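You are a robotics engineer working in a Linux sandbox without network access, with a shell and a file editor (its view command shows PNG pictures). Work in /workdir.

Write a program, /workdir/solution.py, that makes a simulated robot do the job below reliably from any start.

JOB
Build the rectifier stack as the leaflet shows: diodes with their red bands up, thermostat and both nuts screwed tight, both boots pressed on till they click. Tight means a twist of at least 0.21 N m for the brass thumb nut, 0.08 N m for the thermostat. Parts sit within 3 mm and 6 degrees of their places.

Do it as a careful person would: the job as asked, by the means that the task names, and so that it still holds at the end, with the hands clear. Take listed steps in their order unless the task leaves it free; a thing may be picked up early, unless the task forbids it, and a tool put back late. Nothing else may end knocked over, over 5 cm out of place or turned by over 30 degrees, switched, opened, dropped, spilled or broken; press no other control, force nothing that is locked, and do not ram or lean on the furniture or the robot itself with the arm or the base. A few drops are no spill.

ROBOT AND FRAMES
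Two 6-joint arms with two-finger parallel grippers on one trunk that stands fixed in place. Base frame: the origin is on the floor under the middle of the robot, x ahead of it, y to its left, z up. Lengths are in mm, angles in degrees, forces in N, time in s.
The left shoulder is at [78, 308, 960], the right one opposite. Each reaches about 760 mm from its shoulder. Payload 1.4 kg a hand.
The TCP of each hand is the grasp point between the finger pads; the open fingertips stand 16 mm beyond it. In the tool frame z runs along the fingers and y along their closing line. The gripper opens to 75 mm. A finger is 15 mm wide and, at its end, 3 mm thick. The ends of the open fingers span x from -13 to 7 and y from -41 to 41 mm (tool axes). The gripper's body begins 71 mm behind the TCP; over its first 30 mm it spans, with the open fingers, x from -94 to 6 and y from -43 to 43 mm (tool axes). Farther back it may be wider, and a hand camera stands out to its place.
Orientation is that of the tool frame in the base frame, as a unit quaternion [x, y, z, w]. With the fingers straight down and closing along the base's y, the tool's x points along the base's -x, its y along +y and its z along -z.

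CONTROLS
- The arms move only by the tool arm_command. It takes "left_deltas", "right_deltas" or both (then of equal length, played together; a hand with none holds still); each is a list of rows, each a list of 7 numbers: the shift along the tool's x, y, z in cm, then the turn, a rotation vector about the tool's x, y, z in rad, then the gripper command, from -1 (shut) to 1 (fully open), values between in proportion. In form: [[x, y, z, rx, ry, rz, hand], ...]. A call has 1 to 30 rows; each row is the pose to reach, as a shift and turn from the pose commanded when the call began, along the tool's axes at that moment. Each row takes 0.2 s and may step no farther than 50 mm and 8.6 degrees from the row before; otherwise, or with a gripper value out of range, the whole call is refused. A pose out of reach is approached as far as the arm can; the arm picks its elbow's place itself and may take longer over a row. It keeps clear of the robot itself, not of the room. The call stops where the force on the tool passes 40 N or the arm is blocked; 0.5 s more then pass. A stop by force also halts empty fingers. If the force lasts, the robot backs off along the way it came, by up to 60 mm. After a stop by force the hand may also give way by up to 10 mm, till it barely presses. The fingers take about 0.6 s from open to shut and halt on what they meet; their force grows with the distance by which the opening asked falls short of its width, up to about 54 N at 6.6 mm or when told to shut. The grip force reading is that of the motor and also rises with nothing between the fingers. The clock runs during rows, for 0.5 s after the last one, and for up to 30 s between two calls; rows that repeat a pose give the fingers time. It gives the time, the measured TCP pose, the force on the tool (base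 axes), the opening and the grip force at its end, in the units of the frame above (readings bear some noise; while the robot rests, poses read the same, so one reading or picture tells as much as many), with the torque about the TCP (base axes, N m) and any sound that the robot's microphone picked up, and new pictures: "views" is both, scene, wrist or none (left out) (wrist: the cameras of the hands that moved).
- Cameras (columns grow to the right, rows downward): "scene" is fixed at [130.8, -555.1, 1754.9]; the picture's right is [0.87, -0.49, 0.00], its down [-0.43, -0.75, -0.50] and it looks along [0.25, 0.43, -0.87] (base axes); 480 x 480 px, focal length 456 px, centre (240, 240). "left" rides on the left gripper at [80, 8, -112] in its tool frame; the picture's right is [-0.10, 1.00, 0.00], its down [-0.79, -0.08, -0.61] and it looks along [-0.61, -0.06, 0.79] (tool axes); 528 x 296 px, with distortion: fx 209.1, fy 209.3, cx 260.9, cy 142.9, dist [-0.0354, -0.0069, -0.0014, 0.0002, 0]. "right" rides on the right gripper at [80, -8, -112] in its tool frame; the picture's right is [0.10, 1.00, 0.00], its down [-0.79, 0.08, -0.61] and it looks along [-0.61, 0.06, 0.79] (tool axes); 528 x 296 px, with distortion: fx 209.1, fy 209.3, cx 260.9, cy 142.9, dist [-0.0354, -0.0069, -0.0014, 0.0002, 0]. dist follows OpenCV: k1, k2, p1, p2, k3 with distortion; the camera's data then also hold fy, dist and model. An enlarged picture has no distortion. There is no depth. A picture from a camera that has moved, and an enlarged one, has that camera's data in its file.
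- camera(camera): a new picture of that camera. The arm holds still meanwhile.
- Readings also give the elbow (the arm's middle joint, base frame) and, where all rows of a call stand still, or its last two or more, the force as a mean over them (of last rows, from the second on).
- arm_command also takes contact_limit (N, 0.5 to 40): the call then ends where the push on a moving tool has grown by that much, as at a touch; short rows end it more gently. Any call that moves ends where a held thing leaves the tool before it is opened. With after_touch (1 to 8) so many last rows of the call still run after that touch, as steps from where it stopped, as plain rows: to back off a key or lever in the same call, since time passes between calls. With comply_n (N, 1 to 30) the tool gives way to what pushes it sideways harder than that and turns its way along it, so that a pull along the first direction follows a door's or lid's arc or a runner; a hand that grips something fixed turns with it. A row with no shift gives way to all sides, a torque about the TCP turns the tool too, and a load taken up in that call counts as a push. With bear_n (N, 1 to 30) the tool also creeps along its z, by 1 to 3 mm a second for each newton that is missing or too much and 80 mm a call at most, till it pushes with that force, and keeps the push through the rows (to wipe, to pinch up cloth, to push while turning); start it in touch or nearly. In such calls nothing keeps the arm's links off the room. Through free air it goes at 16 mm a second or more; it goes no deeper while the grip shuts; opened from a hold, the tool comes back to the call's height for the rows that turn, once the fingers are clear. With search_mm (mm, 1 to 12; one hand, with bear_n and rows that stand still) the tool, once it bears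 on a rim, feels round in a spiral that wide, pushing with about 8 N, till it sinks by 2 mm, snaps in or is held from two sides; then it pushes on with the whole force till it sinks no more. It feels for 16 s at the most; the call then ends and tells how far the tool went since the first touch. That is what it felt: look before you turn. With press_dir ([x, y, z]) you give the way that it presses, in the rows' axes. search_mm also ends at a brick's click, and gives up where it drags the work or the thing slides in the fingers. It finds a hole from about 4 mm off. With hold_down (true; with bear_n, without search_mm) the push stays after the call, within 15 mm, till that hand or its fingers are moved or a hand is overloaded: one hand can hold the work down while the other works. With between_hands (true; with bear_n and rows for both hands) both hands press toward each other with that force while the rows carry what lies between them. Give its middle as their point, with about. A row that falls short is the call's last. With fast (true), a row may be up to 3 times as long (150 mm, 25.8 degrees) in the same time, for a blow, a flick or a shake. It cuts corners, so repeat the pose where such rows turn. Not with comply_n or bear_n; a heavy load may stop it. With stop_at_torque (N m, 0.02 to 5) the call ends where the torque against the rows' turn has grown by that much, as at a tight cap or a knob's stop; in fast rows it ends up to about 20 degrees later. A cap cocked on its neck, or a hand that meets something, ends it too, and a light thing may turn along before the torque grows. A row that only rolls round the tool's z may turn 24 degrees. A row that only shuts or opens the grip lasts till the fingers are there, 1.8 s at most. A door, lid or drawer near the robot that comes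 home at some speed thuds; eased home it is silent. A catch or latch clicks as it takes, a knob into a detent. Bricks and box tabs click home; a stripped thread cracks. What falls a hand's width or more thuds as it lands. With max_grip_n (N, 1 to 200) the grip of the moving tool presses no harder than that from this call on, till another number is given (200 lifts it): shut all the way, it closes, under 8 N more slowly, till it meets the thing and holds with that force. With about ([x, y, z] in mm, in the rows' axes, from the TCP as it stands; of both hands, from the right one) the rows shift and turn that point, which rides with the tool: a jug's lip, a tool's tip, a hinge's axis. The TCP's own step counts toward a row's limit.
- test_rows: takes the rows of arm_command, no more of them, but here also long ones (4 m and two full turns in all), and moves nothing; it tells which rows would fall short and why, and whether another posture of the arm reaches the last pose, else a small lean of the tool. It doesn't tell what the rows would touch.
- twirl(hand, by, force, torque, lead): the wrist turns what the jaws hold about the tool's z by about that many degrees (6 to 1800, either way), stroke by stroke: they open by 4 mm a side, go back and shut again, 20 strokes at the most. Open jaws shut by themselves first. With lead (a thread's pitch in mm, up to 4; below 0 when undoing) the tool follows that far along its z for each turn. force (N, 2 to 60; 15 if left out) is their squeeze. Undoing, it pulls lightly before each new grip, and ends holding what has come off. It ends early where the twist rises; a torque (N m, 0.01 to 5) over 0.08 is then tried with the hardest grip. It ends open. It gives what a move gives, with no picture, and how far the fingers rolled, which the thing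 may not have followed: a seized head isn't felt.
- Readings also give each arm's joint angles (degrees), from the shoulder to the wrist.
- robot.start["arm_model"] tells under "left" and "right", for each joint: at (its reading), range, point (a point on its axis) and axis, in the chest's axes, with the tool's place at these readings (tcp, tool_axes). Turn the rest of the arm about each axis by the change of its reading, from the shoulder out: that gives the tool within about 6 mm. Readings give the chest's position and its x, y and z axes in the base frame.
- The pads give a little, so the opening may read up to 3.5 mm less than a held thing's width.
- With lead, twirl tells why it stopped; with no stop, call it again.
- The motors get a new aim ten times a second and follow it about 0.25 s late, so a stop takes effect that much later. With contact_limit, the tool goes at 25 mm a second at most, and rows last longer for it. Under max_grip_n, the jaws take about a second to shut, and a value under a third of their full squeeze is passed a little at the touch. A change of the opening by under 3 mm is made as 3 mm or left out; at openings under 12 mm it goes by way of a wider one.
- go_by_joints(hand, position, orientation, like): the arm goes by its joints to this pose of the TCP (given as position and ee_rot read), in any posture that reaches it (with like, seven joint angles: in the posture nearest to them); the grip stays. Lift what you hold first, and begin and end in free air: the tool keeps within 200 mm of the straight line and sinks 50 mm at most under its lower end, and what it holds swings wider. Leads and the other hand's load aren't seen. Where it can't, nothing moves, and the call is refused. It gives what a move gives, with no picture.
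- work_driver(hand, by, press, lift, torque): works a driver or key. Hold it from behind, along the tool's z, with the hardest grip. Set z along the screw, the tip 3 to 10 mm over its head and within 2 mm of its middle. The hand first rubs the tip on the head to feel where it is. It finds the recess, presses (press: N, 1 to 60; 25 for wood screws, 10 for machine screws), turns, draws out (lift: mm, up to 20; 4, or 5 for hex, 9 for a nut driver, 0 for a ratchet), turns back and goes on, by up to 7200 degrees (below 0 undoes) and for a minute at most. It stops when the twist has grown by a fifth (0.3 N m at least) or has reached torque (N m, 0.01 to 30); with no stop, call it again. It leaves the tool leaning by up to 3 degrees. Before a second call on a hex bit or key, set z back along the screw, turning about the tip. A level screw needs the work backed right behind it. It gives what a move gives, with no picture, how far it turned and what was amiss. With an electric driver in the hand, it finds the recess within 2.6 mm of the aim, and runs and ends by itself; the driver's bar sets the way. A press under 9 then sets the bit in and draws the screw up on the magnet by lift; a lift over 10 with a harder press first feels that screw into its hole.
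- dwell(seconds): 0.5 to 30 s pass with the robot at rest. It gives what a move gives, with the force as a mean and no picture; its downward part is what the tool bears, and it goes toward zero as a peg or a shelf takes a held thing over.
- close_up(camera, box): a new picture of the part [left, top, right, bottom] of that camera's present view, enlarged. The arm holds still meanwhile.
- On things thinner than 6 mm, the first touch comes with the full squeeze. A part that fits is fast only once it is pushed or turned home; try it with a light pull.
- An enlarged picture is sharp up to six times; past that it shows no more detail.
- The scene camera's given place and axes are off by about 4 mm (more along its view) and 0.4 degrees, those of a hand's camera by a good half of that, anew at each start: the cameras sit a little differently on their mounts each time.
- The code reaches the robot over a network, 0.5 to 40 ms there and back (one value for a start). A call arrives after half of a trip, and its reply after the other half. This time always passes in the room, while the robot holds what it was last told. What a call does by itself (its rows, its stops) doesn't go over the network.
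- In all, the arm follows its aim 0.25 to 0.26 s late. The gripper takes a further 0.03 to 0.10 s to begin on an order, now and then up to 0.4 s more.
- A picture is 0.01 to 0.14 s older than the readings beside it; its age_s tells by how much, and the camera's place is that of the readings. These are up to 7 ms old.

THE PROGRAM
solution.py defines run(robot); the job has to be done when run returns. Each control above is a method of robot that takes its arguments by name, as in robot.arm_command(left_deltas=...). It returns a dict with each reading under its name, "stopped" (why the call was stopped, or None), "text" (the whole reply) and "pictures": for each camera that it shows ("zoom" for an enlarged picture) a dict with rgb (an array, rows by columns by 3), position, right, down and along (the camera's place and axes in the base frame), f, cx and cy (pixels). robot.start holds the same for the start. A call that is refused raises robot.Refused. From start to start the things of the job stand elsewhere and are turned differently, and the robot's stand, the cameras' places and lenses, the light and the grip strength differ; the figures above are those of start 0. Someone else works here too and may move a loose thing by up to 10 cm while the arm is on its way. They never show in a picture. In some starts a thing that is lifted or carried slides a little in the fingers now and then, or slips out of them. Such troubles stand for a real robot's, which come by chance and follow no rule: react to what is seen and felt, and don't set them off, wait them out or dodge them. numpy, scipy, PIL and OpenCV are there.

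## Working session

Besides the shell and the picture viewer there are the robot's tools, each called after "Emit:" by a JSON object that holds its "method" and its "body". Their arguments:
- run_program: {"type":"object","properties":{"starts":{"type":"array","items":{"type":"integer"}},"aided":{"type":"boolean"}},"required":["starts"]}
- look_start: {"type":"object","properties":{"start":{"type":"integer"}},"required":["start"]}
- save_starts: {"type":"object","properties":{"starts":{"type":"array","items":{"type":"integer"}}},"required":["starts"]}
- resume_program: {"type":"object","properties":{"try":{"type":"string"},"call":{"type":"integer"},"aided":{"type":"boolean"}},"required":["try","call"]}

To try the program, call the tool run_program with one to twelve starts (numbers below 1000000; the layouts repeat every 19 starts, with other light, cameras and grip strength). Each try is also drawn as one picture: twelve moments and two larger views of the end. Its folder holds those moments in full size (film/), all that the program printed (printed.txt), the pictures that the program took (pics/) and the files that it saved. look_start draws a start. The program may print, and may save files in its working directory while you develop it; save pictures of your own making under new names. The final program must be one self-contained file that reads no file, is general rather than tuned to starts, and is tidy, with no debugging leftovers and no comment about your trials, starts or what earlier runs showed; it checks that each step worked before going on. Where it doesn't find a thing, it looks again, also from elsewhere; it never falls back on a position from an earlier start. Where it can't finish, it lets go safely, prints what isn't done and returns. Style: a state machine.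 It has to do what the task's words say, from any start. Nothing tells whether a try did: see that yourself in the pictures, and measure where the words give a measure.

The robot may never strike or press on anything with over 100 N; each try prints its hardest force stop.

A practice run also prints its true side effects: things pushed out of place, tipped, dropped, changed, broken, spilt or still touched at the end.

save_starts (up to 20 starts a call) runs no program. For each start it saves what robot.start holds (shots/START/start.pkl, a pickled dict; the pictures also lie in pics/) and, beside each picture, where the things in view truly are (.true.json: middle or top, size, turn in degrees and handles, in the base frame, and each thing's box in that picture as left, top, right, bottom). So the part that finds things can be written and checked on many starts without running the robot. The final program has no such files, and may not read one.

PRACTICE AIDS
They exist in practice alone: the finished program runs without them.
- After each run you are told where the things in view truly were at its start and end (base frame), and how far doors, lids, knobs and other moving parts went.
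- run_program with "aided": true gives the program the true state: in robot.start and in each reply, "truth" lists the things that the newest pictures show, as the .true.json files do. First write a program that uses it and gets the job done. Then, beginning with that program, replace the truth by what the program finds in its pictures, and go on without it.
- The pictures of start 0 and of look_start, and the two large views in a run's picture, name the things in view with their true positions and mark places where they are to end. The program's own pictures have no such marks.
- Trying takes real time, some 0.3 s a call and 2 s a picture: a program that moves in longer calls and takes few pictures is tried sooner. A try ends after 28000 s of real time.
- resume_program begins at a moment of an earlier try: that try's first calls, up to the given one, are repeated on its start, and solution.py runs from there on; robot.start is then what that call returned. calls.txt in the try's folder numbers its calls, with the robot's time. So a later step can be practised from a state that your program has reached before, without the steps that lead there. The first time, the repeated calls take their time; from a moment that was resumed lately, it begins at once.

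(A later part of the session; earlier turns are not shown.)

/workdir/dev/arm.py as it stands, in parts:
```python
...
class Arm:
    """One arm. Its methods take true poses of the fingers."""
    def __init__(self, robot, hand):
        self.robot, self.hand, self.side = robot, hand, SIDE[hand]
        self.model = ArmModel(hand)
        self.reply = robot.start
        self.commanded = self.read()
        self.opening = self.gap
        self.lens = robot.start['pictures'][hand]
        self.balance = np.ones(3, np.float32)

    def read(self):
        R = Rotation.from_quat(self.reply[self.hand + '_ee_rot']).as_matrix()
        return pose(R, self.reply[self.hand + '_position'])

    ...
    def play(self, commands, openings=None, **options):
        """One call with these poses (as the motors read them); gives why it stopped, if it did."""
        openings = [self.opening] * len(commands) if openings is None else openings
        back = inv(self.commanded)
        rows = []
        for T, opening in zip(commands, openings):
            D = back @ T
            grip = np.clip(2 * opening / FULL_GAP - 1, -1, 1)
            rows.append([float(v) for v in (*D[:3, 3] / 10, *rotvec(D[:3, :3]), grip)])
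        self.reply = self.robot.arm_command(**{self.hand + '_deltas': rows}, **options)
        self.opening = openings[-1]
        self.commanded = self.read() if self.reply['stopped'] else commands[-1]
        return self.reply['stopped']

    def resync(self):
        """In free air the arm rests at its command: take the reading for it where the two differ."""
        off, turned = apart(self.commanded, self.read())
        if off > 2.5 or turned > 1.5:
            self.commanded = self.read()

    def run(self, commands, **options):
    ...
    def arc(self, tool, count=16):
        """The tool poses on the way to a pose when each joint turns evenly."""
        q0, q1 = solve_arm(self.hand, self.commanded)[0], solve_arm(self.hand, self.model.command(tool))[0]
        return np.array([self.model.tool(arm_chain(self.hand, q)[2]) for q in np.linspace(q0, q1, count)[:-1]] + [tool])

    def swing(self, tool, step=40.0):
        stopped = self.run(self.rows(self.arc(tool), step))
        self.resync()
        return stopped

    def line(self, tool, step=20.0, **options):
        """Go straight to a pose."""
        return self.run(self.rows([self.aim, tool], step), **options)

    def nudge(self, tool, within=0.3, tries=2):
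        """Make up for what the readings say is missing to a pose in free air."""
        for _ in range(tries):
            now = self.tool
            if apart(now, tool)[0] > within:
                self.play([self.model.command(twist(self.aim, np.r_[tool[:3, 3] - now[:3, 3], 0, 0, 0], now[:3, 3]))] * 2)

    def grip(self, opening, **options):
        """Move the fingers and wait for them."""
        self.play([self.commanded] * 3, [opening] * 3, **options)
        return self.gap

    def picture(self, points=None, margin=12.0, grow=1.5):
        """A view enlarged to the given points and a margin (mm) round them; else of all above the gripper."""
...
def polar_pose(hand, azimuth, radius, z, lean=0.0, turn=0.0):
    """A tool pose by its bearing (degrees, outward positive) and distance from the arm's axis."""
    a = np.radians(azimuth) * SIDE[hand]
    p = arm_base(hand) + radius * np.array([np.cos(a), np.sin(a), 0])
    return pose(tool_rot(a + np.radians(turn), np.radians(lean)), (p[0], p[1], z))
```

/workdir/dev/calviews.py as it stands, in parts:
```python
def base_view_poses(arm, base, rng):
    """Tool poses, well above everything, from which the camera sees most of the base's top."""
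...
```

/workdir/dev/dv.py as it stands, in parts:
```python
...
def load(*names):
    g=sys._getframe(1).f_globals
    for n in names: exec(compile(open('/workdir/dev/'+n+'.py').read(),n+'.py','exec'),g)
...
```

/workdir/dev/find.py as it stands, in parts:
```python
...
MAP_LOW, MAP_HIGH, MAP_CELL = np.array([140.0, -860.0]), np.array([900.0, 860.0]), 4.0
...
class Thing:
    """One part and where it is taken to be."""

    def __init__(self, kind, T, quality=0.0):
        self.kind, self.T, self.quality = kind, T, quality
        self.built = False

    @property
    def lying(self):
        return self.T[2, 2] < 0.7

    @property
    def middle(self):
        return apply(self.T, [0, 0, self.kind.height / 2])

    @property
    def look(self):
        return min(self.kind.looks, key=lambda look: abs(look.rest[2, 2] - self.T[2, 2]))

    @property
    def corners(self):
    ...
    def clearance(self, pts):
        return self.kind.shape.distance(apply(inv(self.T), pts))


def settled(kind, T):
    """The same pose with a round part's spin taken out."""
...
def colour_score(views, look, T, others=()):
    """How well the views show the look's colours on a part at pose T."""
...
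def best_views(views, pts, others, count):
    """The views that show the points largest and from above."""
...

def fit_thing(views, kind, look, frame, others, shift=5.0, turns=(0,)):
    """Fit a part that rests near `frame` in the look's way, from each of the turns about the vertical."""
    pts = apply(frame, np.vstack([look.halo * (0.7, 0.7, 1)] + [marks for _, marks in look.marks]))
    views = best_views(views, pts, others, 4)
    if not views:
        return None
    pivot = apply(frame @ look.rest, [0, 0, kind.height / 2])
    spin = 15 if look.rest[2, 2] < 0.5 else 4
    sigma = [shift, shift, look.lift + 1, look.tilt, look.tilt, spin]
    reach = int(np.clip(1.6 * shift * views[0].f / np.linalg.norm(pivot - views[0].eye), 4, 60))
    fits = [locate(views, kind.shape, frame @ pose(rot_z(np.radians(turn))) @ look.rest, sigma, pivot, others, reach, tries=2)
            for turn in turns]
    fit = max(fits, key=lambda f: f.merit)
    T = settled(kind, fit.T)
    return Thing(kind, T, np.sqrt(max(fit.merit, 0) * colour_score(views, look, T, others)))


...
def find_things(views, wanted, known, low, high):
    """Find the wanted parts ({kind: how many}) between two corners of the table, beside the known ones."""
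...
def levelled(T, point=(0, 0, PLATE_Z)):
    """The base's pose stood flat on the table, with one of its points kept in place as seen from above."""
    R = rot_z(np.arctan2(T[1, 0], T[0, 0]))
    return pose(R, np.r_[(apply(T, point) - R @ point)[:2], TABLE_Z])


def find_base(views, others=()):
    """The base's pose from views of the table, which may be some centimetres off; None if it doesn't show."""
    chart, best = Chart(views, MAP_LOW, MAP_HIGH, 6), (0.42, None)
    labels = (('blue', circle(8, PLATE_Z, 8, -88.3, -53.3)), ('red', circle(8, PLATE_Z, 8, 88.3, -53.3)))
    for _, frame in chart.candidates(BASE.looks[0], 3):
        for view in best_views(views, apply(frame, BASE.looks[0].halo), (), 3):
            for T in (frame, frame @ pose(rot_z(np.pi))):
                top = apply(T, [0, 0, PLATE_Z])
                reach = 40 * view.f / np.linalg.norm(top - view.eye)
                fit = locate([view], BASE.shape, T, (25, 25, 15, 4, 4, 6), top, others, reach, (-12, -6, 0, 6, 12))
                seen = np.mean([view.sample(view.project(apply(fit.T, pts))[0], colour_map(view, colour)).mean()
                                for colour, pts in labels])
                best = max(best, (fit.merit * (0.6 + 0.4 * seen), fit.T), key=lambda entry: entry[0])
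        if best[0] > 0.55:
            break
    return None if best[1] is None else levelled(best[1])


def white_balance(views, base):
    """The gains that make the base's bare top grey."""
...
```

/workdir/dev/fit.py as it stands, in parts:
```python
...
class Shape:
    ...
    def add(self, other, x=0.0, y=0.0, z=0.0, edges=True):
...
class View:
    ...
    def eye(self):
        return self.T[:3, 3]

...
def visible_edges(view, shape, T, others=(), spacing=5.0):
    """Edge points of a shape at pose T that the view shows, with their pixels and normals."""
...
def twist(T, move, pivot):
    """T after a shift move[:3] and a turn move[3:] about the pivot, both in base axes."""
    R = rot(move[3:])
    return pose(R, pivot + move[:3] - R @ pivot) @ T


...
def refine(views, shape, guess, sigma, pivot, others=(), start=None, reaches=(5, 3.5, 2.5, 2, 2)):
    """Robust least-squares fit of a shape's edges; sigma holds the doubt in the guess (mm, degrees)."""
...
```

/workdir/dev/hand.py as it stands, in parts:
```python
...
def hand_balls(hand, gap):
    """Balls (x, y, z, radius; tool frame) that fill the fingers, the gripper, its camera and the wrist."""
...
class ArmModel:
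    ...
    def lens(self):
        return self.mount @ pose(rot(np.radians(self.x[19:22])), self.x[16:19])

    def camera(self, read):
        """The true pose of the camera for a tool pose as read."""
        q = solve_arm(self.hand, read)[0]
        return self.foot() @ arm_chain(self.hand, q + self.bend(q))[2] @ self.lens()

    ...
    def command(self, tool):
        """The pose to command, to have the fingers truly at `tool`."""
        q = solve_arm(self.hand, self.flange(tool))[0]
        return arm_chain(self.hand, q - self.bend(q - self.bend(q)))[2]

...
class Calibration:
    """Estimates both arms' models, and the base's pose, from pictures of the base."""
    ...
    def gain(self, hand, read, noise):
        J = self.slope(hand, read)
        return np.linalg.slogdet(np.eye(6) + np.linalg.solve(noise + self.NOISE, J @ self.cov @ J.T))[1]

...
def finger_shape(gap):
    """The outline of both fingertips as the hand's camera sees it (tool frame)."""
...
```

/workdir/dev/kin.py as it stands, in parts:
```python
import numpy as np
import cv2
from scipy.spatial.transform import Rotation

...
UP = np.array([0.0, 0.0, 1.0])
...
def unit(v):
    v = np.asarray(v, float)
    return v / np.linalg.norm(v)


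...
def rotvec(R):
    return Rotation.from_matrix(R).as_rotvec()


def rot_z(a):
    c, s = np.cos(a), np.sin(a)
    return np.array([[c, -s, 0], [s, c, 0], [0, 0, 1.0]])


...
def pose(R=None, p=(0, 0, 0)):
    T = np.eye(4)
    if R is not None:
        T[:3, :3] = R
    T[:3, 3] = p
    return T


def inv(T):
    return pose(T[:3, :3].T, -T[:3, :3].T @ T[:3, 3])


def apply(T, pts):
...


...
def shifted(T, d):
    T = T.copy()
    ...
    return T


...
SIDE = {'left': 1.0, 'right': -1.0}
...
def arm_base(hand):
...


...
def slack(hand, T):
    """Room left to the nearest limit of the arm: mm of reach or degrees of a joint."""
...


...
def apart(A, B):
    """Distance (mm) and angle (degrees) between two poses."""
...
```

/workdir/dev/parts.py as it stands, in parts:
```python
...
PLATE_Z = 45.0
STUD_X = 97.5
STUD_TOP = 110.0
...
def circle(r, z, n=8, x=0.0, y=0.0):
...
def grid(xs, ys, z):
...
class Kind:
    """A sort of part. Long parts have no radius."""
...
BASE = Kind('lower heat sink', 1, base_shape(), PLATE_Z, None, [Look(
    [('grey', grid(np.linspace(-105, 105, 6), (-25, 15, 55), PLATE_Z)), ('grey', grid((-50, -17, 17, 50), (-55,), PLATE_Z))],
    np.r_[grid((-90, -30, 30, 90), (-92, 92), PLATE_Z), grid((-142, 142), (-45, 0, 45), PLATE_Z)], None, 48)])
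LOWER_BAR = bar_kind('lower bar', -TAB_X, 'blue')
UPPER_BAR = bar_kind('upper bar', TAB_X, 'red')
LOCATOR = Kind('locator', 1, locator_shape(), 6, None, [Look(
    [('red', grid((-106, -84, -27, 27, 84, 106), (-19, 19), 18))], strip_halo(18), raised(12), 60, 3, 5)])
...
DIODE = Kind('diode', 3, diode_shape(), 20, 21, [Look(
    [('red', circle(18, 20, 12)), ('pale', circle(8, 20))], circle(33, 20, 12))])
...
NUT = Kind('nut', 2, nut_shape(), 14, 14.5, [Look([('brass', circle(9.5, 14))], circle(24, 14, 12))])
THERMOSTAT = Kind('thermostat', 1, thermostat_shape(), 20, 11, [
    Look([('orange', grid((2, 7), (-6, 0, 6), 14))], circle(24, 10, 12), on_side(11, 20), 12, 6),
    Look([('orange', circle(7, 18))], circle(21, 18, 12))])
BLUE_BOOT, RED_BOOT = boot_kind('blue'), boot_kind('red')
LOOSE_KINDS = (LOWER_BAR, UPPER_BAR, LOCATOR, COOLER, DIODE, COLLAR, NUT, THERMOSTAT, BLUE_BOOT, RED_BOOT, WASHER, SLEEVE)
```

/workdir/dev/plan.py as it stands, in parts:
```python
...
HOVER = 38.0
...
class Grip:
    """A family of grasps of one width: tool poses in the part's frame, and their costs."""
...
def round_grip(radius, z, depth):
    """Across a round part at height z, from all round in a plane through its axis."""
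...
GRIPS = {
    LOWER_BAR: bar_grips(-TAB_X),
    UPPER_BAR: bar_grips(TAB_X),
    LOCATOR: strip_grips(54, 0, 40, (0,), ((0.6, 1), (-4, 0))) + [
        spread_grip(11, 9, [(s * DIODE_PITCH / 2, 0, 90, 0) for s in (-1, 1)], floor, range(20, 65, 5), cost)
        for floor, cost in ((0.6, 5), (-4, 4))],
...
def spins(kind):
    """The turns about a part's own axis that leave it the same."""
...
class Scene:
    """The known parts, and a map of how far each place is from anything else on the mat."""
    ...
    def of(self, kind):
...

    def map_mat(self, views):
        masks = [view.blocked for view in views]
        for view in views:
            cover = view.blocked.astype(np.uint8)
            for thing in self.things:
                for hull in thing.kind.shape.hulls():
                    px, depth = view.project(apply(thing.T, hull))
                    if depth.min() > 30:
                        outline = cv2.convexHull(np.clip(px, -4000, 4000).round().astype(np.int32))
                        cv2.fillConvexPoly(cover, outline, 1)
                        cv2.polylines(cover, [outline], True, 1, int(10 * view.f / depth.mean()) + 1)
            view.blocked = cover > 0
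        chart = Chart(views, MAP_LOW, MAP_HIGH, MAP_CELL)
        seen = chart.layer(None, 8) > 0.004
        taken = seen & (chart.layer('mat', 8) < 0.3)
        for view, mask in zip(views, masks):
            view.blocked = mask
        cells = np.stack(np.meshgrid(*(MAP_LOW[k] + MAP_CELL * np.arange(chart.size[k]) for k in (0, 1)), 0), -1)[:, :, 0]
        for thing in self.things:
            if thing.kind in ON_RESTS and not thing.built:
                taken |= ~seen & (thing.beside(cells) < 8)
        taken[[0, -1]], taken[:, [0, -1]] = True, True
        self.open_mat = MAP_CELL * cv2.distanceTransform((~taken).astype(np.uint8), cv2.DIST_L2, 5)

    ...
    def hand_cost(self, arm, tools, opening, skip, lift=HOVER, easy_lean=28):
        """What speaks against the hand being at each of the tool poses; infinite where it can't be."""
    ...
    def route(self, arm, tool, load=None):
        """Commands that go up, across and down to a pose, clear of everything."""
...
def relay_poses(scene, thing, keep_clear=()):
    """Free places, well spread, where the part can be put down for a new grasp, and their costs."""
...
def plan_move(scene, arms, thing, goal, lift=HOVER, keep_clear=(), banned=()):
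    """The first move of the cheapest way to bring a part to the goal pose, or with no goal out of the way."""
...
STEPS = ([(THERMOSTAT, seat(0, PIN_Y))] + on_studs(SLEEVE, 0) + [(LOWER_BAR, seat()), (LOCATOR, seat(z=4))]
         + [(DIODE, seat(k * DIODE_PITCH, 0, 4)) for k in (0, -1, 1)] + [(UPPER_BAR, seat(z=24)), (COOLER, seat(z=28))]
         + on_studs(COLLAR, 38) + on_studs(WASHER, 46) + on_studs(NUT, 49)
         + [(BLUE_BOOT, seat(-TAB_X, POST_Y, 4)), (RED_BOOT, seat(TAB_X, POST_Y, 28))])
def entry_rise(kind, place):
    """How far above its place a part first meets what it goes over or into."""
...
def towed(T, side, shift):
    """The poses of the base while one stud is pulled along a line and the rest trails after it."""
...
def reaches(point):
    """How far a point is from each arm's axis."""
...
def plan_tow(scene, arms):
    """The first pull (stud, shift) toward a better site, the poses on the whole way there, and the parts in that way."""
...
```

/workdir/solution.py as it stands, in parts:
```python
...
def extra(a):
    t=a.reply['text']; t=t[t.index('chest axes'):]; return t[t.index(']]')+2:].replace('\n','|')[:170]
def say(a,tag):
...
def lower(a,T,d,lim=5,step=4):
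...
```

```bash
cd /workdir/dev; python3 - <<'E'
import re
s=open('kin.py').read()
s=s.replace("import numpy as np\nimport cv2\nfrom scipy","import copy\nfrom collections import Counter\nfrom enum import Enum, auto\n\nimport cv2\nimport numpy as np\nfrom scipy")
open('kin.py','w').write(s)

s=open('arm.py').read()
s=s.replace("""        self.opening = self.gap
        self.lens""","""        self.opening = self.gap
        self.adrift = False
        self.hold = None
        self.lens""")
s=s.replace("""        self.commanded = self.read() if self.reply['stopped'] else commands[-1]
        return self.reply['stopped']

    def resync(self):
        \"\"\"In free air the arm rests at its command: take the reading for it where the two differ.\"\"\"
        off, turned = apart(self.commanded, self.read())
        if off > 2.5 or turned > 1.5:
            self.commanded = self.read()
""","""        yielded = self.reply['stopped'] or 'bear_n' in options or 'out of reach' in self.reply['text']
        self.commanded = self.read() if yielded else commands[-1]
        self.adrift |= bool(yielded)
        return self.reply['stopped']

    def anchor(self):
        \"\"\"In free air, set the command anew where a call has shifted it by an unknown amount.\"\"\"
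        if self.adrift:
            T = self.read()
            try:
                self.reply = self.robot.go_by_joints(hand=self.hand, position=T[:3, 3].tolist(),
                                                     orientation=Rotation.from_matrix(T[:3, :3]).as_quat().tolist(),
                                                     like=list(self.reply[self.hand + '_joint angles']))
            except self.robot.Refused:
                return
            self.commanded, self.adrift = T, False

    def heard(self, sound):
        return sound in self.reply['text']
""")
s=s.replace("""        stopped = self.run(self.rows(self.arc(tool), step))
        self.resync()
        return stopped
""","""        self.anchor()
        return self.run(self.rows(self.arc(tool), step))
""")
s=s.replace("""    def nudge(self""","""    def rise(self, height, step=12.0):
        \"\"\"Go straight up, or down for a height below zero.\"\"\"
        return self.line(shifted(self.aim, height * UP), step)

    def bear(self, force, **options):
        \"\"\"Push straight down with a force.\"\"\"
        return self.play([self.commanded] * 2, bear_n=force, press_dir=(-self.commanded[2, :3]).tolist(), **options)

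    def nudge(self""")
s=s.replace("""    @property
    def tool(self):""","""    @property
    def torque(self):
        return np.array(self.reply[self.hand + '_wrist_torque'], float)

    @property
    def tool(self):""")
open('arm.py','w').write(s)
E
cat > job.py <<'E'

# --------------------------------------------------------- the state machine

MATES = {DIODE: LOCATOR, BLUE_BOOT: LOWER_BAR, RED_BOOT: UPPER_BAR}
SLEEVE_TOP = PLATE_Z + 36
BASE_CORNERS = np.r_[grid((-120, 120), (-70, 70), 0), grid((-120, 120), (-70, 70), PLATE_Z), grid((-STUD_X, STUD_X), (0,), STUD_TOP)]
STUD_GRIP = Grip(7.6, 9, round_grip(3.8, PLATE_Z + 27, 8).poses)
SCREW_GRIP_N = {THERMOSTAT: 40, NUT: 200}
TIGHT_NM = {THERMOSTAT: 0.17, NUT: 0.31}


class State(Enum):
    FIND_BASE = auto()
    CALIBRATE = auto()
    SURVEY = auto()
    SITE_BASE = auto()
    TOW = auto()
    CHOOSE_PART = auto()
    PLAN = auto()
    INSPECT = auto()
    GRASP = auto()
    DRAG = auto()
    CARRY = auto()
    SET_DOWN = auto()
    ALIGN = auto()
    INSERT = auto()
    SCREW = auto()
    PRESS = auto()
    VERIFY = auto()
    RECOVER = auto()
    FINISH = auto()
    DONE = auto()


class Trouble(Exception):
    """Something went other than planned, and the state at hand can't mend it."""


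def turned(T, centre, degrees):
    return twist(T, np.r_[0, 0, 0, 0, 0, np.radians(degrees)], centre)


class Job:
    """The state machine: each state is the method of its name, which gives the next state."""

    def __init__(self, robot):
        self.robot = robot
        self.arms = [Arm(robot, hand) for hand in SIDE]
        self.scene = Scene()
        self.rng = np.random.default_rng(1)
        self.steps = list(STEPS)
        self.tries = Counter()
        self.views, self.sweeps = [], 0
        self.sited, self.pull, self.tow_way = False, None, []
        self.part = self.move = self.seated = self.trouble = None
        self.banned = []

    def run(self, state=State.FIND_BASE):
        while state is not State.DONE:
            state = self.step(state)

    def step(self, state):
        try:
            return getattr(self, state.name.lower())()
        except (Trouble, self.robot.Refused) as trouble:
            self.trouble = str(trouble)
            return State.DONE if state is State.FINISH else State.RECOVER

    def again(self, what, limit):
        """Count a try at something within the step at hand; False once there have been too many."""
        self.tries[what] += 1
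        return self.tries[what] <= limit

    @property
    def arm(self):
        return self.move.arm

    @property
    def place(self):
        return self.steps[0][1]

    # ---- moving

    def travel(self, arm, tool):
        for other in self.arms:
            if other is not arm and apart(other.aim, polar_pose(other.hand, 72, 260, 1000))[0] > 30:
                self.park(other)
        self.follow_route(arm, tool)

    def follow_route(self, arm, tool):
        arm.anchor()
        stopped = arm.run(self.scene.route(arm, tool, None if arm.hold is None else self.part))
        if stopped:
            raise Trouble(stopped)
        arm.anchor()

    def park(self, arm):
        tool = polar_pose(arm.hand, 72, 260, 1000)
        if arm.tool[2, 3] < 930 and self.scene.things:
            self.follow_route(arm, tool)
        else:
            arm.swing(tool)

    def let_go(self, arm, opening, height=HOVER):
        arm.grip(opening)
        arm.hold = None
        arm.rise(height)
        arm.anchor()

    # ---- looking

    def sweep(self):
        """Views of the whole table, each time from somewhat other places."""
        views, by = [], (0, 11, -7)[self.sweeps % 3]
        self.sweeps += 1
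        for arm in self.arms:
            self.park(arm)
        for arm in self.arms:
            arm.opening = 0
            for tool in ([polar_pose(arm.hand, a + by, 250, 1000) for a in (50, 20, -10, -40)]
                         + [polar_pose(arm.hand, a + by, 425, 960, 7) for a in (-44, -22, 0, 22, 44)]):
                arm.swing(tool)
                views.append(arm.picture(grow=4))
            self.park(arm)
        return views

    def look_at(self, arm, part):
        """Fit a part near where it is taken to lie; True if it shows there."""
        view, others = arm.picture(part.corners, margin=16), self.scene.others(part)
        sigma = (3, 3, 2, 2, 2, 2) if part.kind.radius is None else (3, 3, 1.5, 1 + 4 * part.lying, 1 + 4 * part.lying, 10)
        turns = (0, 30, -30, 180) if part.lying else (0,)
        fit = max((locate([view], part.kind.shape, turned(part.T, part.middle, a), sigma, part.middle, others, 30) for a in turns),
                  key=lambda f: f.merit)
        T = settled(part.kind, fit.T)
        if max(fit.merit, 0) * colour_score([view], part.look, T, others) < 0.42 ** 2:
            return False
        part.T = T
        return True

    def look_round(self, arm, part):
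        """Search the table round the place where a part was; True if it is found again."""
        views, middle = [arm.picture()], part.middle
        azimuth = np.degrees(np.arctan2(*(middle - arm_base(arm.hand))[1::-1])) * arm.side
        radius = np.linalg.norm((middle - arm_base(arm.hand))[:2])
        arm.opening = 0
        for by in (-14, 14):
            self.travel(arm, polar_pose(arm.hand, np.clip(azimuth + by, -55, 70), np.clip(radius - 110, 240, 450), 930, 7))
            views.append(arm.picture(grow=4))
        known = [thing for thing in self.scene.things if thing is not part]
        found = find_things(views, {part.kind: 1}, known, middle[:2] - 170, middle[:2] + 170)
        if found:
            part.T = found[0].T
        return bool(found)

    def look_in_hand(self, view):
        """Fit the held part in the tool's frame; True if it shows between the fingers."""
        arm, shape = self.arm, self.part.kind.shape
        seen = copy.copy(view)
        seen.T = inv(arm.model.fingers)
        pads = np.array([0, 0, 10.0])
        fit = locate([seen], shape, arm.hold, (1.5, 1, 1.5, 2, 3, 2), pads, reach=14)
        if fit.merit < 0.55:
            rolls = (0, -10, 10, -20, 20) if self.part.kind.radius is None else (0,)
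            starts = [twist(arm.hold, np.radians([0, 0, 0, roll, 0, 0]), pads) for roll in rolls[1:]] + [
                twist(arm.hold, np.radians([0, 0, 0, 0, pitch, 0]), pads) for pitch in (0, -12, 12, -25, 25)]
            wide = max((locate([seen], shape, T, (4, 2, 4, 5, 8, 3), pads, reach=45) for T in starts), key=lambda f: f.merit)
            fit = wide if wide.merit > fit.merit + 0.08 else fit
        if fit.merit > 0.3:
            arm.hold = fit.T
        self.part.T = view.T @ arm.model.fingers @ arm.hold
        return fit.merit > 0.3

    def look_at_base(self, views, focus):
        """The base's pose as these views show it, most exact at a point of it. The scene's base follows."""
        base, others = self.scene.base, self.scene.others(self.scene.base)
        pivot = apply(base.T, focus)
        fit = locate(views, BASE.shape, base.T, (2.5, 2.5, 2, 0.4, 0.4, 0.8), pivot, others, 10)
        if fit.merit < 0.5:
            loose = [(thing.kind.shape, thing.T) for thing in self.scene.things if thing is not base and not thing.built]
            wide = locate(views, BASE.shape, base.T, (30, 30, 2, 0.4, 0.4, 10), pivot, loose, 90, (0, -4, 4, -9, 9, -15, 15))
            fit = max(fit, wide, key=lambda f: f.merit)
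        if fit.merit < 0.3:
            raise Trouble('the lower heat sink is not where it was')
        self.scene.move_base(levelled(fit.T, focus))
        return fit.T

    # ---- states: getting to know the table

    def find_base(self):
        self.views = self.sweep()
        T = find_base(self.views)
        if T is None:
            return State.FIND_BASE if self.again('find base', 2) else self.give_up('the lower heat sink was not found')
        self.scene.things = [Thing(BASE, T)]
        return State.CALIBRATE

    def calibrate(self):
        calibration = Calibration({arm.hand: arm.model for arm in self.arms}, self.scene.base.T)
        for arm in self.arms:
            options, good = base_view_poses(arm, calibration.base, self.rng), 0
            for _ in range(min(len(options), 14)):
                tool, _ = options.pop(int(np.argmax([calibration.gain(arm.hand, T, noise) for T, noise in options])))
                arm.swing(tool)
                doubt, top = calibration.doubt(arm.hand, arm.read()), calibration.top()
                view = arm.picture(apply(calibration.base, BASE_CORNERS), margin=10 + 2 * doubt[:3].max(), grow=4)
                reach = np.clip(2.5 * min(doubt[:3].max(), 25) * view.f / np.linalg.norm(view.eye - top), 6, 80)
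                fit = locate([view], BASE.shape, calibration.base, np.minimum(2 * doubt, np.repeat([40, 8], 3)), top,
                             reach=reach, turns=(0,) if doubt[5] < 1 else (-6, -3, 0, 3, 6))
                self.views.append(view)
                if fit.share > 0.6:
                    calibration.add(arm.hand, view, fit)
                    good += 1
                if good == 9:
                    break
            if good < 4:
                self.park(arm)
                return State.FIND_BASE if self.again('find base', 2) else self.give_up('the cameras could not be calibrated')
            self.measure_fingers(arm)
            self.park(arm)
        self.scene.base.T = calibration.base
        for view in self.views:
            view.T, view.colours = view.arm.model.camera(view.read), {}
        for arm in self.arms:
            arm.balance = white_balance([view for view in self.views if view.arm is arm], calibration.base)
        return State.SURVEY

    def measure_fingers(self, arm):
        """Where the fingertips are in the camera's frame."""
        arm.swing(polar_pose(arm.hand, 0, 300, 940, -10))
        shapes = {}
        for opening in (70, 20):
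            gap = arm.grip(opening)
            view = arm.picture(apply(arm.tool, [(6, -45, 16), (6, 45, 16), (6, 0, -15)]))
            view.T, view.blocked[:] = arm.model.mount, False
            shapes[view] = finger_shape(gap)
        fit = locate(list(shapes), shapes, np.eye(4), (3, 3, 3, 0.2, 0.2, 0.2), np.array([6, 0, 10.0]), reach=24)
        if fit.share > 0.35:
            arm.model.fingers = inv(arm.model.mount) @ fit.T @ pose(None, (-0.9, 0, 2.3))

    def survey(self):
        scene = self.scene
        views, self.views = self.views or self.sweep(), []
        scene.things = [thing for thing in scene.things if thing.built or thing.kind is BASE]
        if self.sweeps > 1:
            self.look_at_base(best_views(views, apply(scene.base.T, BASE_CORNERS), (), 3), (0, 0, PLATE_Z))
        wanted = {kind: kind.count - len(scene.of(kind)) for kind in LOOSE_KINDS}
        scene.things += find_things(views, wanted, list(scene.things), MAP_LOW, MAP_HIGH)
        scene.map_mat(views)
        return State.SITE_BASE

    # ---- states: bringing the base within easy reach

    def site_base(self):
        if not self.sited and self.again('site', 12):
            self.pull, self.tow_way, in_the_way = plan_tow(self.scene, self.arms)
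            if in_the_way:
                self.part, self.banned = in_the_way[0], []
                return State.PLAN
            if self.pull:
                return State.TOW
        if not self.sited:
            self.sited, self.tow_way = True, []
            self.tries.clear()
        return State.CHOOSE_PART

    def tow(self):
        scene, (side, shift) = self.scene, self.pull
        stud = np.array([side * STUD_X, 0, 0])
        tools = shifted((spins(NUT)[:, None] @ STUD_GRIP.poses).reshape(-1, 4, 4), apply(scene.base.T, stud))
        after = copy.copy(scene)
        after.things = [thing for thing in scene.things if thing.kind is not BASE] + [Thing(BASE, towed(scene.base.T, side, shift)[-1])]
        costs = [scene.hand_cost(arm, tools, STUD_GRIP.opening, [], 50) + after.hand_cost(arm, shifted(tools, shift), STUD_GRIP.opening, [], 50)
                 for arm in self.arms]
        k, g = np.unravel_index(np.argmin(costs), np.shape(costs))
        if not np.isfinite(costs[k][g]):
            self.tries['site'] = 99
            return State.SITE_BASE
        arm, tool = self.arms[k], tools[g]
        arm.opening = STUD_GRIP.opening
        self.travel(arm, shifted(tool, 50 * UP))
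        before = apply(scene.base.T, stud)
        error = apply(self.look_at_base([arm.picture()], stud + STUD_TOP * UP), stud) - before
        if np.linalg.norm(error) > 15:
            return State.SURVEY
        tool = shifted(tool, error)
        if arm.line(tool, 10):
            raise Trouble('the hand met something on its way to a stud')
        if abs(arm.grip(0, max_grip_n=30) - STUD_GRIP.width) < 3:
            arm.line(shifted(tool, shift + 6 * unit(shift)), 8)
            arm.line(shifted(arm.aim, -4 * unit(shift)), 4)
            scene.move_base(towed(scene.base.T, side, (arm.tool[:3, 3] - tool[:3, 3]) * (1, 1, 0))[-1])
        self.let_go(arm, STUD_GRIP.opening, 50)
        self.travel(arm, self.overview(arm, apply(scene.base.T, [0, 0, 0])))
        self.look_at_base([arm.picture()], stud + PLATE_Z * UP)
        return State.SITE_BASE

    def overview(self, arm, point):
        """A high tool pose from which the camera sees the table round a point."""
        away = (point - arm_base(arm.hand))[:2]
        azimuth = np.degrees(np.arctan2(away[1], away[0])) * arm.side
        return polar_pose(arm.hand, np.clip(azimuth, -55, 70), np.clip(np.linalg.norm(away) - 20, 240, 450), 930, 0)

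    # ---- states: fetching a part

    def choose_part(self):
        if not self.steps:
            return State.FINISH
        kind, place = self.steps[0]
        goal = self.scene.base.T @ place
        options = sorted((thing for thing in self.scene.of(kind) if not thing.built),
                         key=lambda thing: np.linalg.norm(thing.T[:2, 3] - goal[:2, 3]))
        if not options:
            return State.SURVEY if self.again('survey', 3) else self.give_up('no %s was found' % kind.name)
        self.part, self.banned = options[self.tries['no way'] % len(options)], []
        return State.PLAN

    def plan(self):
        scene, part = self.scene, self.part
        if not self.again('plan', 14 if self.sited else 40):
            return self.give_up('the %s could not be brought to its place' % part.kind.name)
        if self.sited:
            self.move = plan_move(scene, self.arms, part, scene.base.T @ self.place,
                                  entry_rise(part.kind, self.place) + 14, banned=self.banned)
        else:
            self.move = plan_move(scene, self.arms, part, None, keep_clear=[Thing(BASE, T) for T in self.tow_way], banned=self.banned)
        if self.move:
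            return State.INSPECT
        if not self.sited:
            self.tries['site'] = 99
            return State.SITE_BASE
        if not self.again('no way', 3):
            return self.give_up('no grasp was found for the %s' % part.kind.name)
        others = [thing for thing in scene.of(part.kind) if not thing.built]
        return State.CHOOSE_PART if self.tries['no way'] % len(others) else State.SURVEY

    def inspect(self):
        arm, move, part = self.arm, self.move, self.part
        arm.opening = move.grip.opening
        self.travel(arm, shifted(move.tool, HOVER * UP))
        before = Thing(part.kind, part.T)
        if not self.look_at(arm, part):
            if not self.again('lost', 4):
                return self.give_up('the %s could not be made out' % part.kind.name)
            self.banned.append(move.tool)
            return State.PLAN if self.look_round(arm, part) else State.SURVEY
        if part.kind.radius and not part.lying:
            tool = shifted(move.tool, part.middle - before.middle)
        else:
            tool = part.T @ inv(before.T) @ move.tool
        distance, angle = apart(tool, move.tool)
        if distance > 12 or angle > 25 or np.isinf(self.scene.hand_cost(arm, tool[None], move.grip.opening, [part], 30)[0]):
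            return State.PLAN
        move.tool = tool
        return State.GRASP

    def grasp(self):
        arm, move, part = self.arm, self.move, self.part
        stopped = arm.line(shifted(move.tool, 4 * UP), 10)
        if not stopped:
            arm.nudge(shifted(move.tool, 4 * UP), 0.7, 1)
            stopped = arm.line(shifted(arm.aim, (move.tool[2, 3] - arm.tool[2, 3]) * UP), 4)
        error = apply(inv(move.tool), arm.tool[:3, 3])
        if stopped or np.linalg.norm(error) > 3.5 or not self.fits_grip(arm.grip(0, max_grip_n=30 if part.kind.radius else 200)):
            self.banned.append(move.tool)
            self.let_go(arm, move.grip.opening)
            return State.PLAN
        arm.hold = shifted(inv(move.tool) @ part.T, -error * (1, 0, 1))
        if move.purpose == 'drag':
            return State.DRAG
        stopped = arm.rise(30, 8)
        if stopped or not self.fits_grip(arm.gap):
            raise Trouble('the %s did not come up' % part.kind.name)
        return State.CARRY

    def fits_grip(self, gap):
        return -5 < gap - self.move.grip.width < 3.5

    def drag(self):
        arm, move, part = self.arm, self.move, self.part
        shift = (move.target[:3, 3] - part.T[:3, 3]) * (1, 1, 0)
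        start = arm.tool
        arm.line(shifted(arm.aim, shift + UP), 6)
        part.T = shifted(part.T, (arm.tool[:3, 3] - start[:3, 3]) * (1, 1, 0))
        self.let_go(arm, move.grip.opening)
        self.banned = []
        return State.PLAN if self.look_round(arm, part) else State.SURVEY

    def carry(self):
        arm, move, part = self.arm, self.move, self.part
        self.look_in_hand(arm.picture(Thing(part.kind, arm.tool @ arm.hold).corners, margin=10))
        if move.purpose != 'build':
            return State.SET_DOWN
        rise = entry_rise(part.kind, self.place)
        tool, cost = self.best_spin(self.scene.base.T @ self.place, rise + 14)
        if np.isinf(cost):
            move.target = None
            return State.SET_DOWN
        self.travel(arm, shifted(tool, (rise + 12) * UP))
        return State.ALIGN

    def best_spin(self, target, lift, near=None):
        """Of the tool poses that have the held part at a target, the best or the nearest to another, and its cost."""
        arm, part = self.arm, self.part
        tools = target @ spins(part.kind) @ inv(arm.hold)
        if near is not None and part.kind.radius:
            centre = target[:3, 3]
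            angles = np.arange(0, 360, 1.0)
            best = min(angles, key=lambda a: apart(target @ pose(rot_z(np.radians(a))) @ inv(arm.hold), near)[1])
            tools = (target @ pose(rot_z(np.radians(best))) @ inv(arm.hold))[None]
        elif near is not None:
            tools = min(tools, key=lambda T: apart(T, near)[1])[None]
        costs = self.scene.hand_cost(arm, shifted(tools, (self.move.grip.sink + 1.5) * UP), self.move.grip.opening, [part], lift,
                                     6 if part.kind in TIGHT_NM and self.move.purpose == 'build' else 28)
        return tools[costs.argmin()], costs.min()

    def release_height(self, tool):
        """How far above a tool pose the fingers keep off what is below them."""
        balls = hand_balls(self.arm.hand, self.move.grip.width + 4)
        heights = np.arange(0, 12, 0.5)
        pts = apply(tool, balls[:, :3]) + heights[:, None, None] * UP
        return heights[np.argmax(self.scene.clearance(pts, balls[:, 3], [self.part]).min(1) > -0.3)]

    def set_down(self):
        arm, move, part = self.arm, self.move, self.part
        tool, cost = (None, np.inf) if move.target is None else self.best_spin(move.target, 30)
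        if np.isinf(cost):
            poses, prices = relay_poses(self.scene, part, [Thing(BASE, T) for T in self.tow_way])
            options = [(*self.best_spin(T, 30), price + np.linalg.norm(T[:2, 3] - (400, arm.tool[1, 3])) / 100)
                       for T, price in zip(poses, prices)]
            tool, cost, _ = min(options, key=lambda option: option[1] + option[2], default=(None, np.inf, 0))
        if np.isinf(cost):
            raise Trouble('there is no room to put down the %s' % part.kind.name)
        target = tool @ arm.hold
        self.travel(arm, shifted(tool, 30 * UP))
        self.look_in_hand(arm.picture(Thing(part.kind, arm.tool @ arm.hold).corners, margin=10))
        tool = self.best_spin(target, 30, tool)[0]
        tool = shifted(tool, self.release_height(tool) * UP)
        arm.line(shifted(tool, 4 * UP), 10)
        arm.line(shifted(arm.aim, (tool[2, 3] - arm.tool[2, 3] - 0.7) * UP), 2.5)
        part.T = settled(part.kind, target)
        self.let_go(arm, move.grip.opening)
        self.banned = []
        if not self.look_at(arm, part) and not self.look_round(arm, part):
            return State.SURVEY
        return State.PLAN if self.sited else State.SITE_BASE

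    # ---- states: building it in

    def align(self):
        arm, part, place, scene = self.arm, self.part, self.place, self.scene
        if not self.fits_grip(arm.gap):
            raise Trouble('the %s slipped out' % part.kind.name)
        rise = entry_rise(part.kind, place)
        entry = place[:3, 3] + rise * UP
        part.T = arm.tool @ arm.hold
        wide = arm.picture()
        close = arm.picture(np.r_[part.corners, apply(scene.base.T, [entry, entry - min(rise, 25) * UP])], margin=7)
        self.look_in_hand(close)
        frame = self.look_at_base([wide, close], entry)
        if part.kind in MATES:
            mate = scene.of(MATES[part.kind])[0]
            fit = refine([close, wide], mate.kind.shape, frame @ mate.place, (0.8, 0.8, 0.5, 0.3, 0.3, 0.4), apply(frame, entry),
                         scene.others(mate))
            frame = fit.T @ inv(mate.place) if fit.share > 0.4 else frame
        self.seated = self.best_spin(frame @ place, rise, arm.tool)[0]
        above = shifted(self.seated, (rise + 3) * UP)
        distance, angle = apart(arm.tool, shifted(above, 9 * UP))
        if (distance > 7 or angle > 6) and self.again('align', 4):
            self.travel(arm, shifted(above, 9 * UP))
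            return State.ALIGN
        arm.line(above, 5)
        arm.nudge(above)
        return State.INSERT

    def height(self):
        """How far the hand is above where it has the part in its place."""
        return self.arm.tool[2, 3] - self.seated[2, 3]

    def lower_to(self, height, step=4.0):
        """Go down to a height above the part's place; gives how far short of it the hand stays."""
        self.arm.line(shifted(self.arm.aim, (height - self.height()) * UP), step)
        return self.height() - height

    def insert(self):
        arm, part, place = self.arm, self.part, self.place
        rise, end = entry_rise(part.kind, place), self.release_height(self.seated)
        if part.kind in TIGHT_NM or part.kind in (BLUE_BOOT, RED_BOOT):
            self.lower_to(rise - 4, 2.5)
            return State.SCREW if part.kind in TIGHT_NM else State.PRESS
        ledges = [rise] + ([SLEEVE_TOP - place[2, 3]] if part.kind.radius is None else [])
        for ledge in ledges:
            if self.height() > ledge + 6:
                self.lower_to(ledge + 3, 8)
                arm.nudge(shifted(self.seated, (ledge + 3) * UP))
            if self.lower_to(max(ledge - 5, end - 1), 2.5) > 2.6:
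                arm.bear(4, search_mm=4)
                if self.height() > ledge - 2:
                    arm.rise(rise + 12 - self.height(), 6)
                    arm.anchor()
                    if not self.again('insert', 3):
                        raise Trouble('the %s does not go on' % part.kind.name)
                    return State.ALIGN
        self.lower_to(end, 6)
        return State.VERIFY

    def screw(self):
        arm, part, scene = self.arm, self.part, self.scene
        centre, opening = (self.seated @ arm.hold)[:3, 3], self.move.grip.width + 9
        angles = np.arange(-240, 241, 5)
        tools = np.array([turned(self.seated, centre, a) for a in angles])
        free = np.isfinite(scene.hand_cost(arm, shifted(tools, UP), opening, [part], 0)) & (arm.model.slack(tools) > 8)
        low = high = len(angles) // 2
        while low > 0 and free[low - 1]:
            low -= 1
        while high < len(angles) - 1 and free[high + 1]:
            high += 1
        spare = max(angles[high] - angles[low] - 150, 0) / 2
        first, last = angles[high] - spare, angles[low] + spare
        height, now, tight = self.height(), 0, 0
        for count in range(int(7000 / max(first - last, 30))):
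            height = max(height - 1.5, 0)
            start = now if count == 0 and now - last > 40 else first
            self.stroke(shifted(self.seated, height * UP), centre, now, start, last, opening)
            now = last
            tight = tight + 1 if abs(arm.torque[2]) > TIGHT_NM[part.kind] else 0
            if tight == 2:
                return State.VERIFY
        raise Trouble('the %s does not get tight' % part.kind.name)

    def stroke(self, tool, centre, now, first, last, opening):
        """Open, go back from one angle to the first, shut, and turn to the last."""
        arm, rows = self.arm, []

        def sweep(a, b, step):
            return [arm.model.command(turned(tool, centre, angle)) for angle in np.linspace(a, b, int(abs(a - b) / step) + 2)[1:]]

        if now != first:
            back = [arm.commanded] + sweep(now, first, 22)
            rows = [(T, opening) for T in back + back[-1:] * 2] + [(back[-1], 0)] * 2
        forth = sweep(first, last, 15)
        rows += [(T, 0) for T in forth + forth[-1:] * 2]
        commands, openings = zip(*rows)
        arm.play(commands, openings, fast=True, max_grip_n=SCREW_GRIP_N[self.part.kind])

    def press(self):
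        arm = self.arm
        arm.grip(0, max_grip_n=200)
        for force in (8, 18, 30):
            arm.bear(force)
            if arm.heard('click'):
                break
        return State.VERIFY

    def verify(self):
        arm, part, scene = self.arm, self.part, self.scene
        self.let_go(arm, self.move.grip.width + 9, max(entry_rise(part.kind, self.place) - self.height(), 30))
        part.place, part.built = self.place, True
        part.T = scene.base.T @ part.place
        wide, close = arm.picture(), arm.picture(part.corners, margin=12)
        frame = self.look_at_base([wide, close], self.place[:3, 3])
        fit = locate([close], part.kind.shape, frame @ self.place, (0.8, 0.8, 5, 2, 2, 0.5), None, scene.others(part), 20)
        self.check = (fit.merit, (inv(frame) @ fit.T)[:3, 3] - self.place[:3, 3], np.degrees(np.arccos(min(frame[:3, 2] @ fit.T[:3, 2], 1))))
        self.steps.pop(0)
        self.tries.clear()
        return State.CHOOSE_PART

    # ---- states: trouble, and the end

    def give_up(self, reason):
        self.trouble = reason
        return State.FINISH

    def recover(self):
        if not self.again('recover', 4):
            return State.FINISH
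        for arm in self.arms:
            if arm.hold is not None and self.fits_grip(arm.gap):
                arm.rise(30)
                self.move.target, self.move.purpose = None, 'relay'
                return State.SET_DOWN
            if arm.tool[2, 3] < 900:
                self.let_go(arm, max(arm.gap, arm.opening), 50)
            arm.hold = None
        return State.SURVEY

    def finish(self):
        if self.steps:
            print('Stopped: %s.' % self.trouble)
            print('Not done: ' + ', '.join(kind.name for kind, _ in self.steps))
        else:
            print('The rectifier stack is built.')
        for arm in self.arms:
            self.park(arm)
        return State.DONE


def run(robot):
    Job(robot).run()
E
python3 - <<'E'
s=open('/workdir/dev/plan.py').read()
s=s.replace("""    def map_mat(self, views):""","""    def move_base(self, T):
        for thing in self.things:
            if thing.built:
                thing.T = T @ thing.place
        self.base.T = T

    def map_mat(self, views):""")
open('/workdir/dev/plan.py','w').write(s)
s=open('/workdir/dev/find.py').read()
s=s.replace("        self.built = False\n","        self.built, self.place = False, None\n")
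open('/workdir/dev/find.py','w').write(s)
E
cat > trace.py <<'E'

import pickle, time, io, os, sys, traceback
G=globals(); OUT=open('trace.txt','w'); SNAPS={}; CALLS=[0]
def fmt(v):
    if isinstance(v,(np.ndarray,list,tuple)): return '['+' '.join(fmt(x) for x in v)+']'
    if isinstance(v,(float,np.floating)): return ('%.2f' if abs(v)<1 else '%.1f')%v
    return str(v)
def TR(*x): OUT.write(' '.join(map(fmt,x))+'\n'); OUT.flush()
def extra(r):
    t=r['text']
    if 'chest axes' not in t: return ''
    t=t[t.index('chest axes'):]; return t[t.index(']]')+2:].replace('\n','|').strip('|')[:200]
class Logged:
    def __init__(s,r): s._r=r; s.start=r.start; s.Refused=r.Refused; s.log=[]
    def __getattr__(s,n):
        f=getattr(s._r,n)
        def g(**k):
            try: r=f(**k)
            except s.Refused as e: TR('   REFUSED',n,str(e)[:200]); raise
            CALLS[0]+=1; s.log.append((CALLS[0],n,k,{a:b for a,b in r.items() if a!='pictures'})); return r
        return g
NAMED={id(v):k for k,v in list(G.items()) if isinstance(v,(Kind,Grip)) or isinstance(v,type) and v.__module__==Kind.__module__}
for _k,_gs in GRIPS.items():
    for _i,_g in enumerate(_gs): NAMED[id(_g)]='GRIPS[%s][%d]'%(NAMED[id(_k)],_i)
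class PK(pickle.Pickler):
    def persistent_id(s,o): return 'ROBOT' if isinstance(o,Logged) else NAMED.get(id(o))
class UPK(pickle.Unpickler):
    def persistent_load(s,n): return eval(n,G)
def snap(job):
    b=io.BytesIO(); v,job.views=job.views,[]; m=job.scene.open_mat
    if m is not None: job.scene.open_mat=SNAPS.setdefault(('mat',id(m)),m) is m and id(m)
    keep=[(a,a.reply,a.lens) for a in job.arms]
    for a in job.arms: a.reply={k:x for k,x in a.reply.items() if k!='pictures'}; a.lens=dict(a.lens,rgb=None)
    PK(b).dump(job); job.views=v; job.scene.open_mat=m
    for a,r,l in keep: a.reply,a.lens=r,l
    return b.getvalue()
def unsnap(S,key):
    job=UPK(io.BytesIO(S[key])).load()
    if job.scene.open_mat is not None: job.scene.open_mat=S[('mat',job.scene.open_mat)]
    for a in job.arms: a.lens['rgb']=np.zeros((296,528,3),'u1')
    return job
def short(T): return T[:3,3].round().astype(int).tolist()
def lean_of(T): return int(np.degrees(np.arccos(-np.clip(T[2,2],-1,1)))*np.sign(-T[2,0]))
_step=Job.step
def step(job,state):
    SNAPS[(CALLS[0],state.name)]=snap(job); t=time.process_time()
    TR(CALLS[0],state.name,job.part.kind.name if job.part and state.name not in('SURVEY','CHOOSE_PART','TOW','SITE_BASE') else '')
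    nxt=_step(job,state); m=job.move
    if state is State.PLAN and m: TR('   move',m.purpose,m.arm.hand,'lean',lean_of(m.tool),'w',m.grip.width,'cost',m.cost,'from',short(job.part.T),'r',int(reaches(job.part.middle)[m.arm.hand=='right']),'lying'*bool(job.part.lying),'to',short(m.target))
    if state is State.SURVEY: TR('   found',' '.join('%s%s%.2f'%(t.kind.name.replace(' ','')[:6],short(t.T)[:2],t.quality) for t in job.scene.things).replace(', ',','),'MISSING',[k.name for k in LOOSE_KINDS if len(job.scene.of(k))<k.count])
    if state is State.SITE_BASE: TR('   base',short(job.scene.base.T),np.degrees(np.arctan2(*job.scene.base.T[1::-1,0])),job.pull)
    if state is State.VERIFY and hasattr(job,'check'): TR('   CHECK',*job.check)
    if nxt in(State.RECOVER,State.FINISH): TR('   TROUBLE',job.trouble)
    if time.process_time()-t>8: TR('   cpu',time.process_time()-t)
    return nxt
Job.step=step
_play=Arm.play
def play(a,commands,openings=None,**o):
    st=_play(a,commands,openings,**o); fr=sys._getframe(1); chain=[]
    while fr and fr.f_code.co_name!='step': chain.append(fr.f_code.co_name); fr=fr.f_back
    e=extra(a.reply)
    if e or not {'swing','follow_route'}&set(chain):
        TR('   .',CALLS[0],a.hand[0],[c for c in chain if c not in('run','line','play')][0],'z',a.tool[2,3],'lag',a.read()[:3,3]-commands[-1][:3,3],'F',a.force.round().astype(int),'tq',a.torque[2],'gap',a.gap,e)
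    return st
Arm.play=play
_anchor=Arm.anchor
def anchor(a):
    d=a.adrift; c=a.commanded; _anchor(a)
    if d: TR('   . anchor',CALLS[0],'was',a.commanded[:3,3]-c[:3,3],'now',a.read()[:3,3]-a.commanded[:3,3],extra(a.reply))
Arm.anchor=anchor
_locate=locate
def overlay(views,shape,T,others,name):
    ims=[]
    for v in views[:2]:
        k=2; im=cv2.resize(v.rgb,None,fx=k,fy=k,interpolation=cv2.INTER_CUBIC)
        for u,w in (visible_edges(v,shape,T,others)[1]+.5)*k-.5: cv2.circle(im,(int(u*16),int(w*16)),20,(255,255,0),-1,cv2.LINE_AA,4)
        ims.append(im)
    cv2.imwrite(name,np.hstack(ims)[...,::-1],[cv2.IMWRITE_JPEG_QUALITY,80])
def locate(views,shape,guess,sigma,pivot=None,others=(),*a,**k):
    f=_locate(views,shape,guess,sigma,pivot,others,*a,**k); fr=sys._getframe(1); who=fr.f_code.co_name
    if who=='<genexpr>': who=fr.f_back.f_code.co_name
    if who not in('<listcomp>','fit_thing','find_base'):
        p=guess[:3,3] if pivot is None else pivot
        key=(CALLS[0],who); best=BEST.get(key,-9); BEST[key]=max(best,f.merit)
        if f.merit>best:
            TR('   ~',CALLS[0],who,'%.2f/%.2f n%d'%(f.merit,f.share,f.count),'d',apply(f.T@inv(guess),p)-p,'r',np.degrees(rotvec(f.T[:3,:3]@guess[:3,:3].T)))
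            if who!='calibrate': overlay(views,shape,f.T,others,'o%04d_%s.jpg'%key)
    return f
BEST={}
def run(robot):
    global ROBOT
    ROBOT=robot=Logged(robot); t0=time.process_time()
    try:
        if RESUME:
            S=pickle.load(open('/workdir/runs/%s/snaps.pkl'%RESUME[0],'rb')); job=unsnap(S,RESUME[1:]); CALLS[0]=RESUME[1]
            for a in job.arms:
                old=a.read(); a.reply=robot.start if a.hand+'_position' in robot.start else a.reply
                TR('resume',a.hand,*apart(old,a.read()))
            job.run(State[RESUME[2]])
        else: Job(robot).run()
    except Exception: TR(traceback.format_exc()); print(traceback.format_exc()[-600:])
    finally:
        pickle.dump(SNAPS,open('snaps.pkl','wb')); pickle.dump(robot.log,open('log.pkl','wb')); TR('END',CALLS[0],'cpu',time.process_time()-t0)
E
cat > mk.sh <<'E'
#!/bin/bash
# mk.sh            -> traced solution;  mk.sh RUN CALL STATE -> traced, resuming;  mk.sh final -> plain
cd /workdir/dev; F="kin.py fit.py parts.py hand.py arm.py calviews.py find.py plan.py job.py"
if [ "$1" = final ]; then cat $F > ../solution.py; exit; fi
cat $F trace.py > ../solution.py
if [ -n "$1" ]; then echo "RESUME=('$(basename /workdir/runs/$1*)',$2,'$3')" >> ../solution.py; else echo "RESUME=None" >> ../solution.py; fi
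E
./mk.sh; cd /tmp && python3 -c "exec(open('/workdir/solution.py').read())"
```

```text
(no output)
```

```bash
cd /workdir; wc -l solution.py dev/job.py dev/trace.py; tail -2 solution.py; python3 -c "import ast;ast.parse(open('solution.py').read());print('ok')"
```

```text
  2453 solution.py
   598 dev/job.py
   103 dev/trace.py
  3154 total
        pickle.dump(SNAPS,open('snaps.pkl','wb')); pickle.dump(robot.log,open('log.pkl','wb')); TR('END',CALLS[0],'cpu',time.process_time()-t0)
RESUME=None
ok
```

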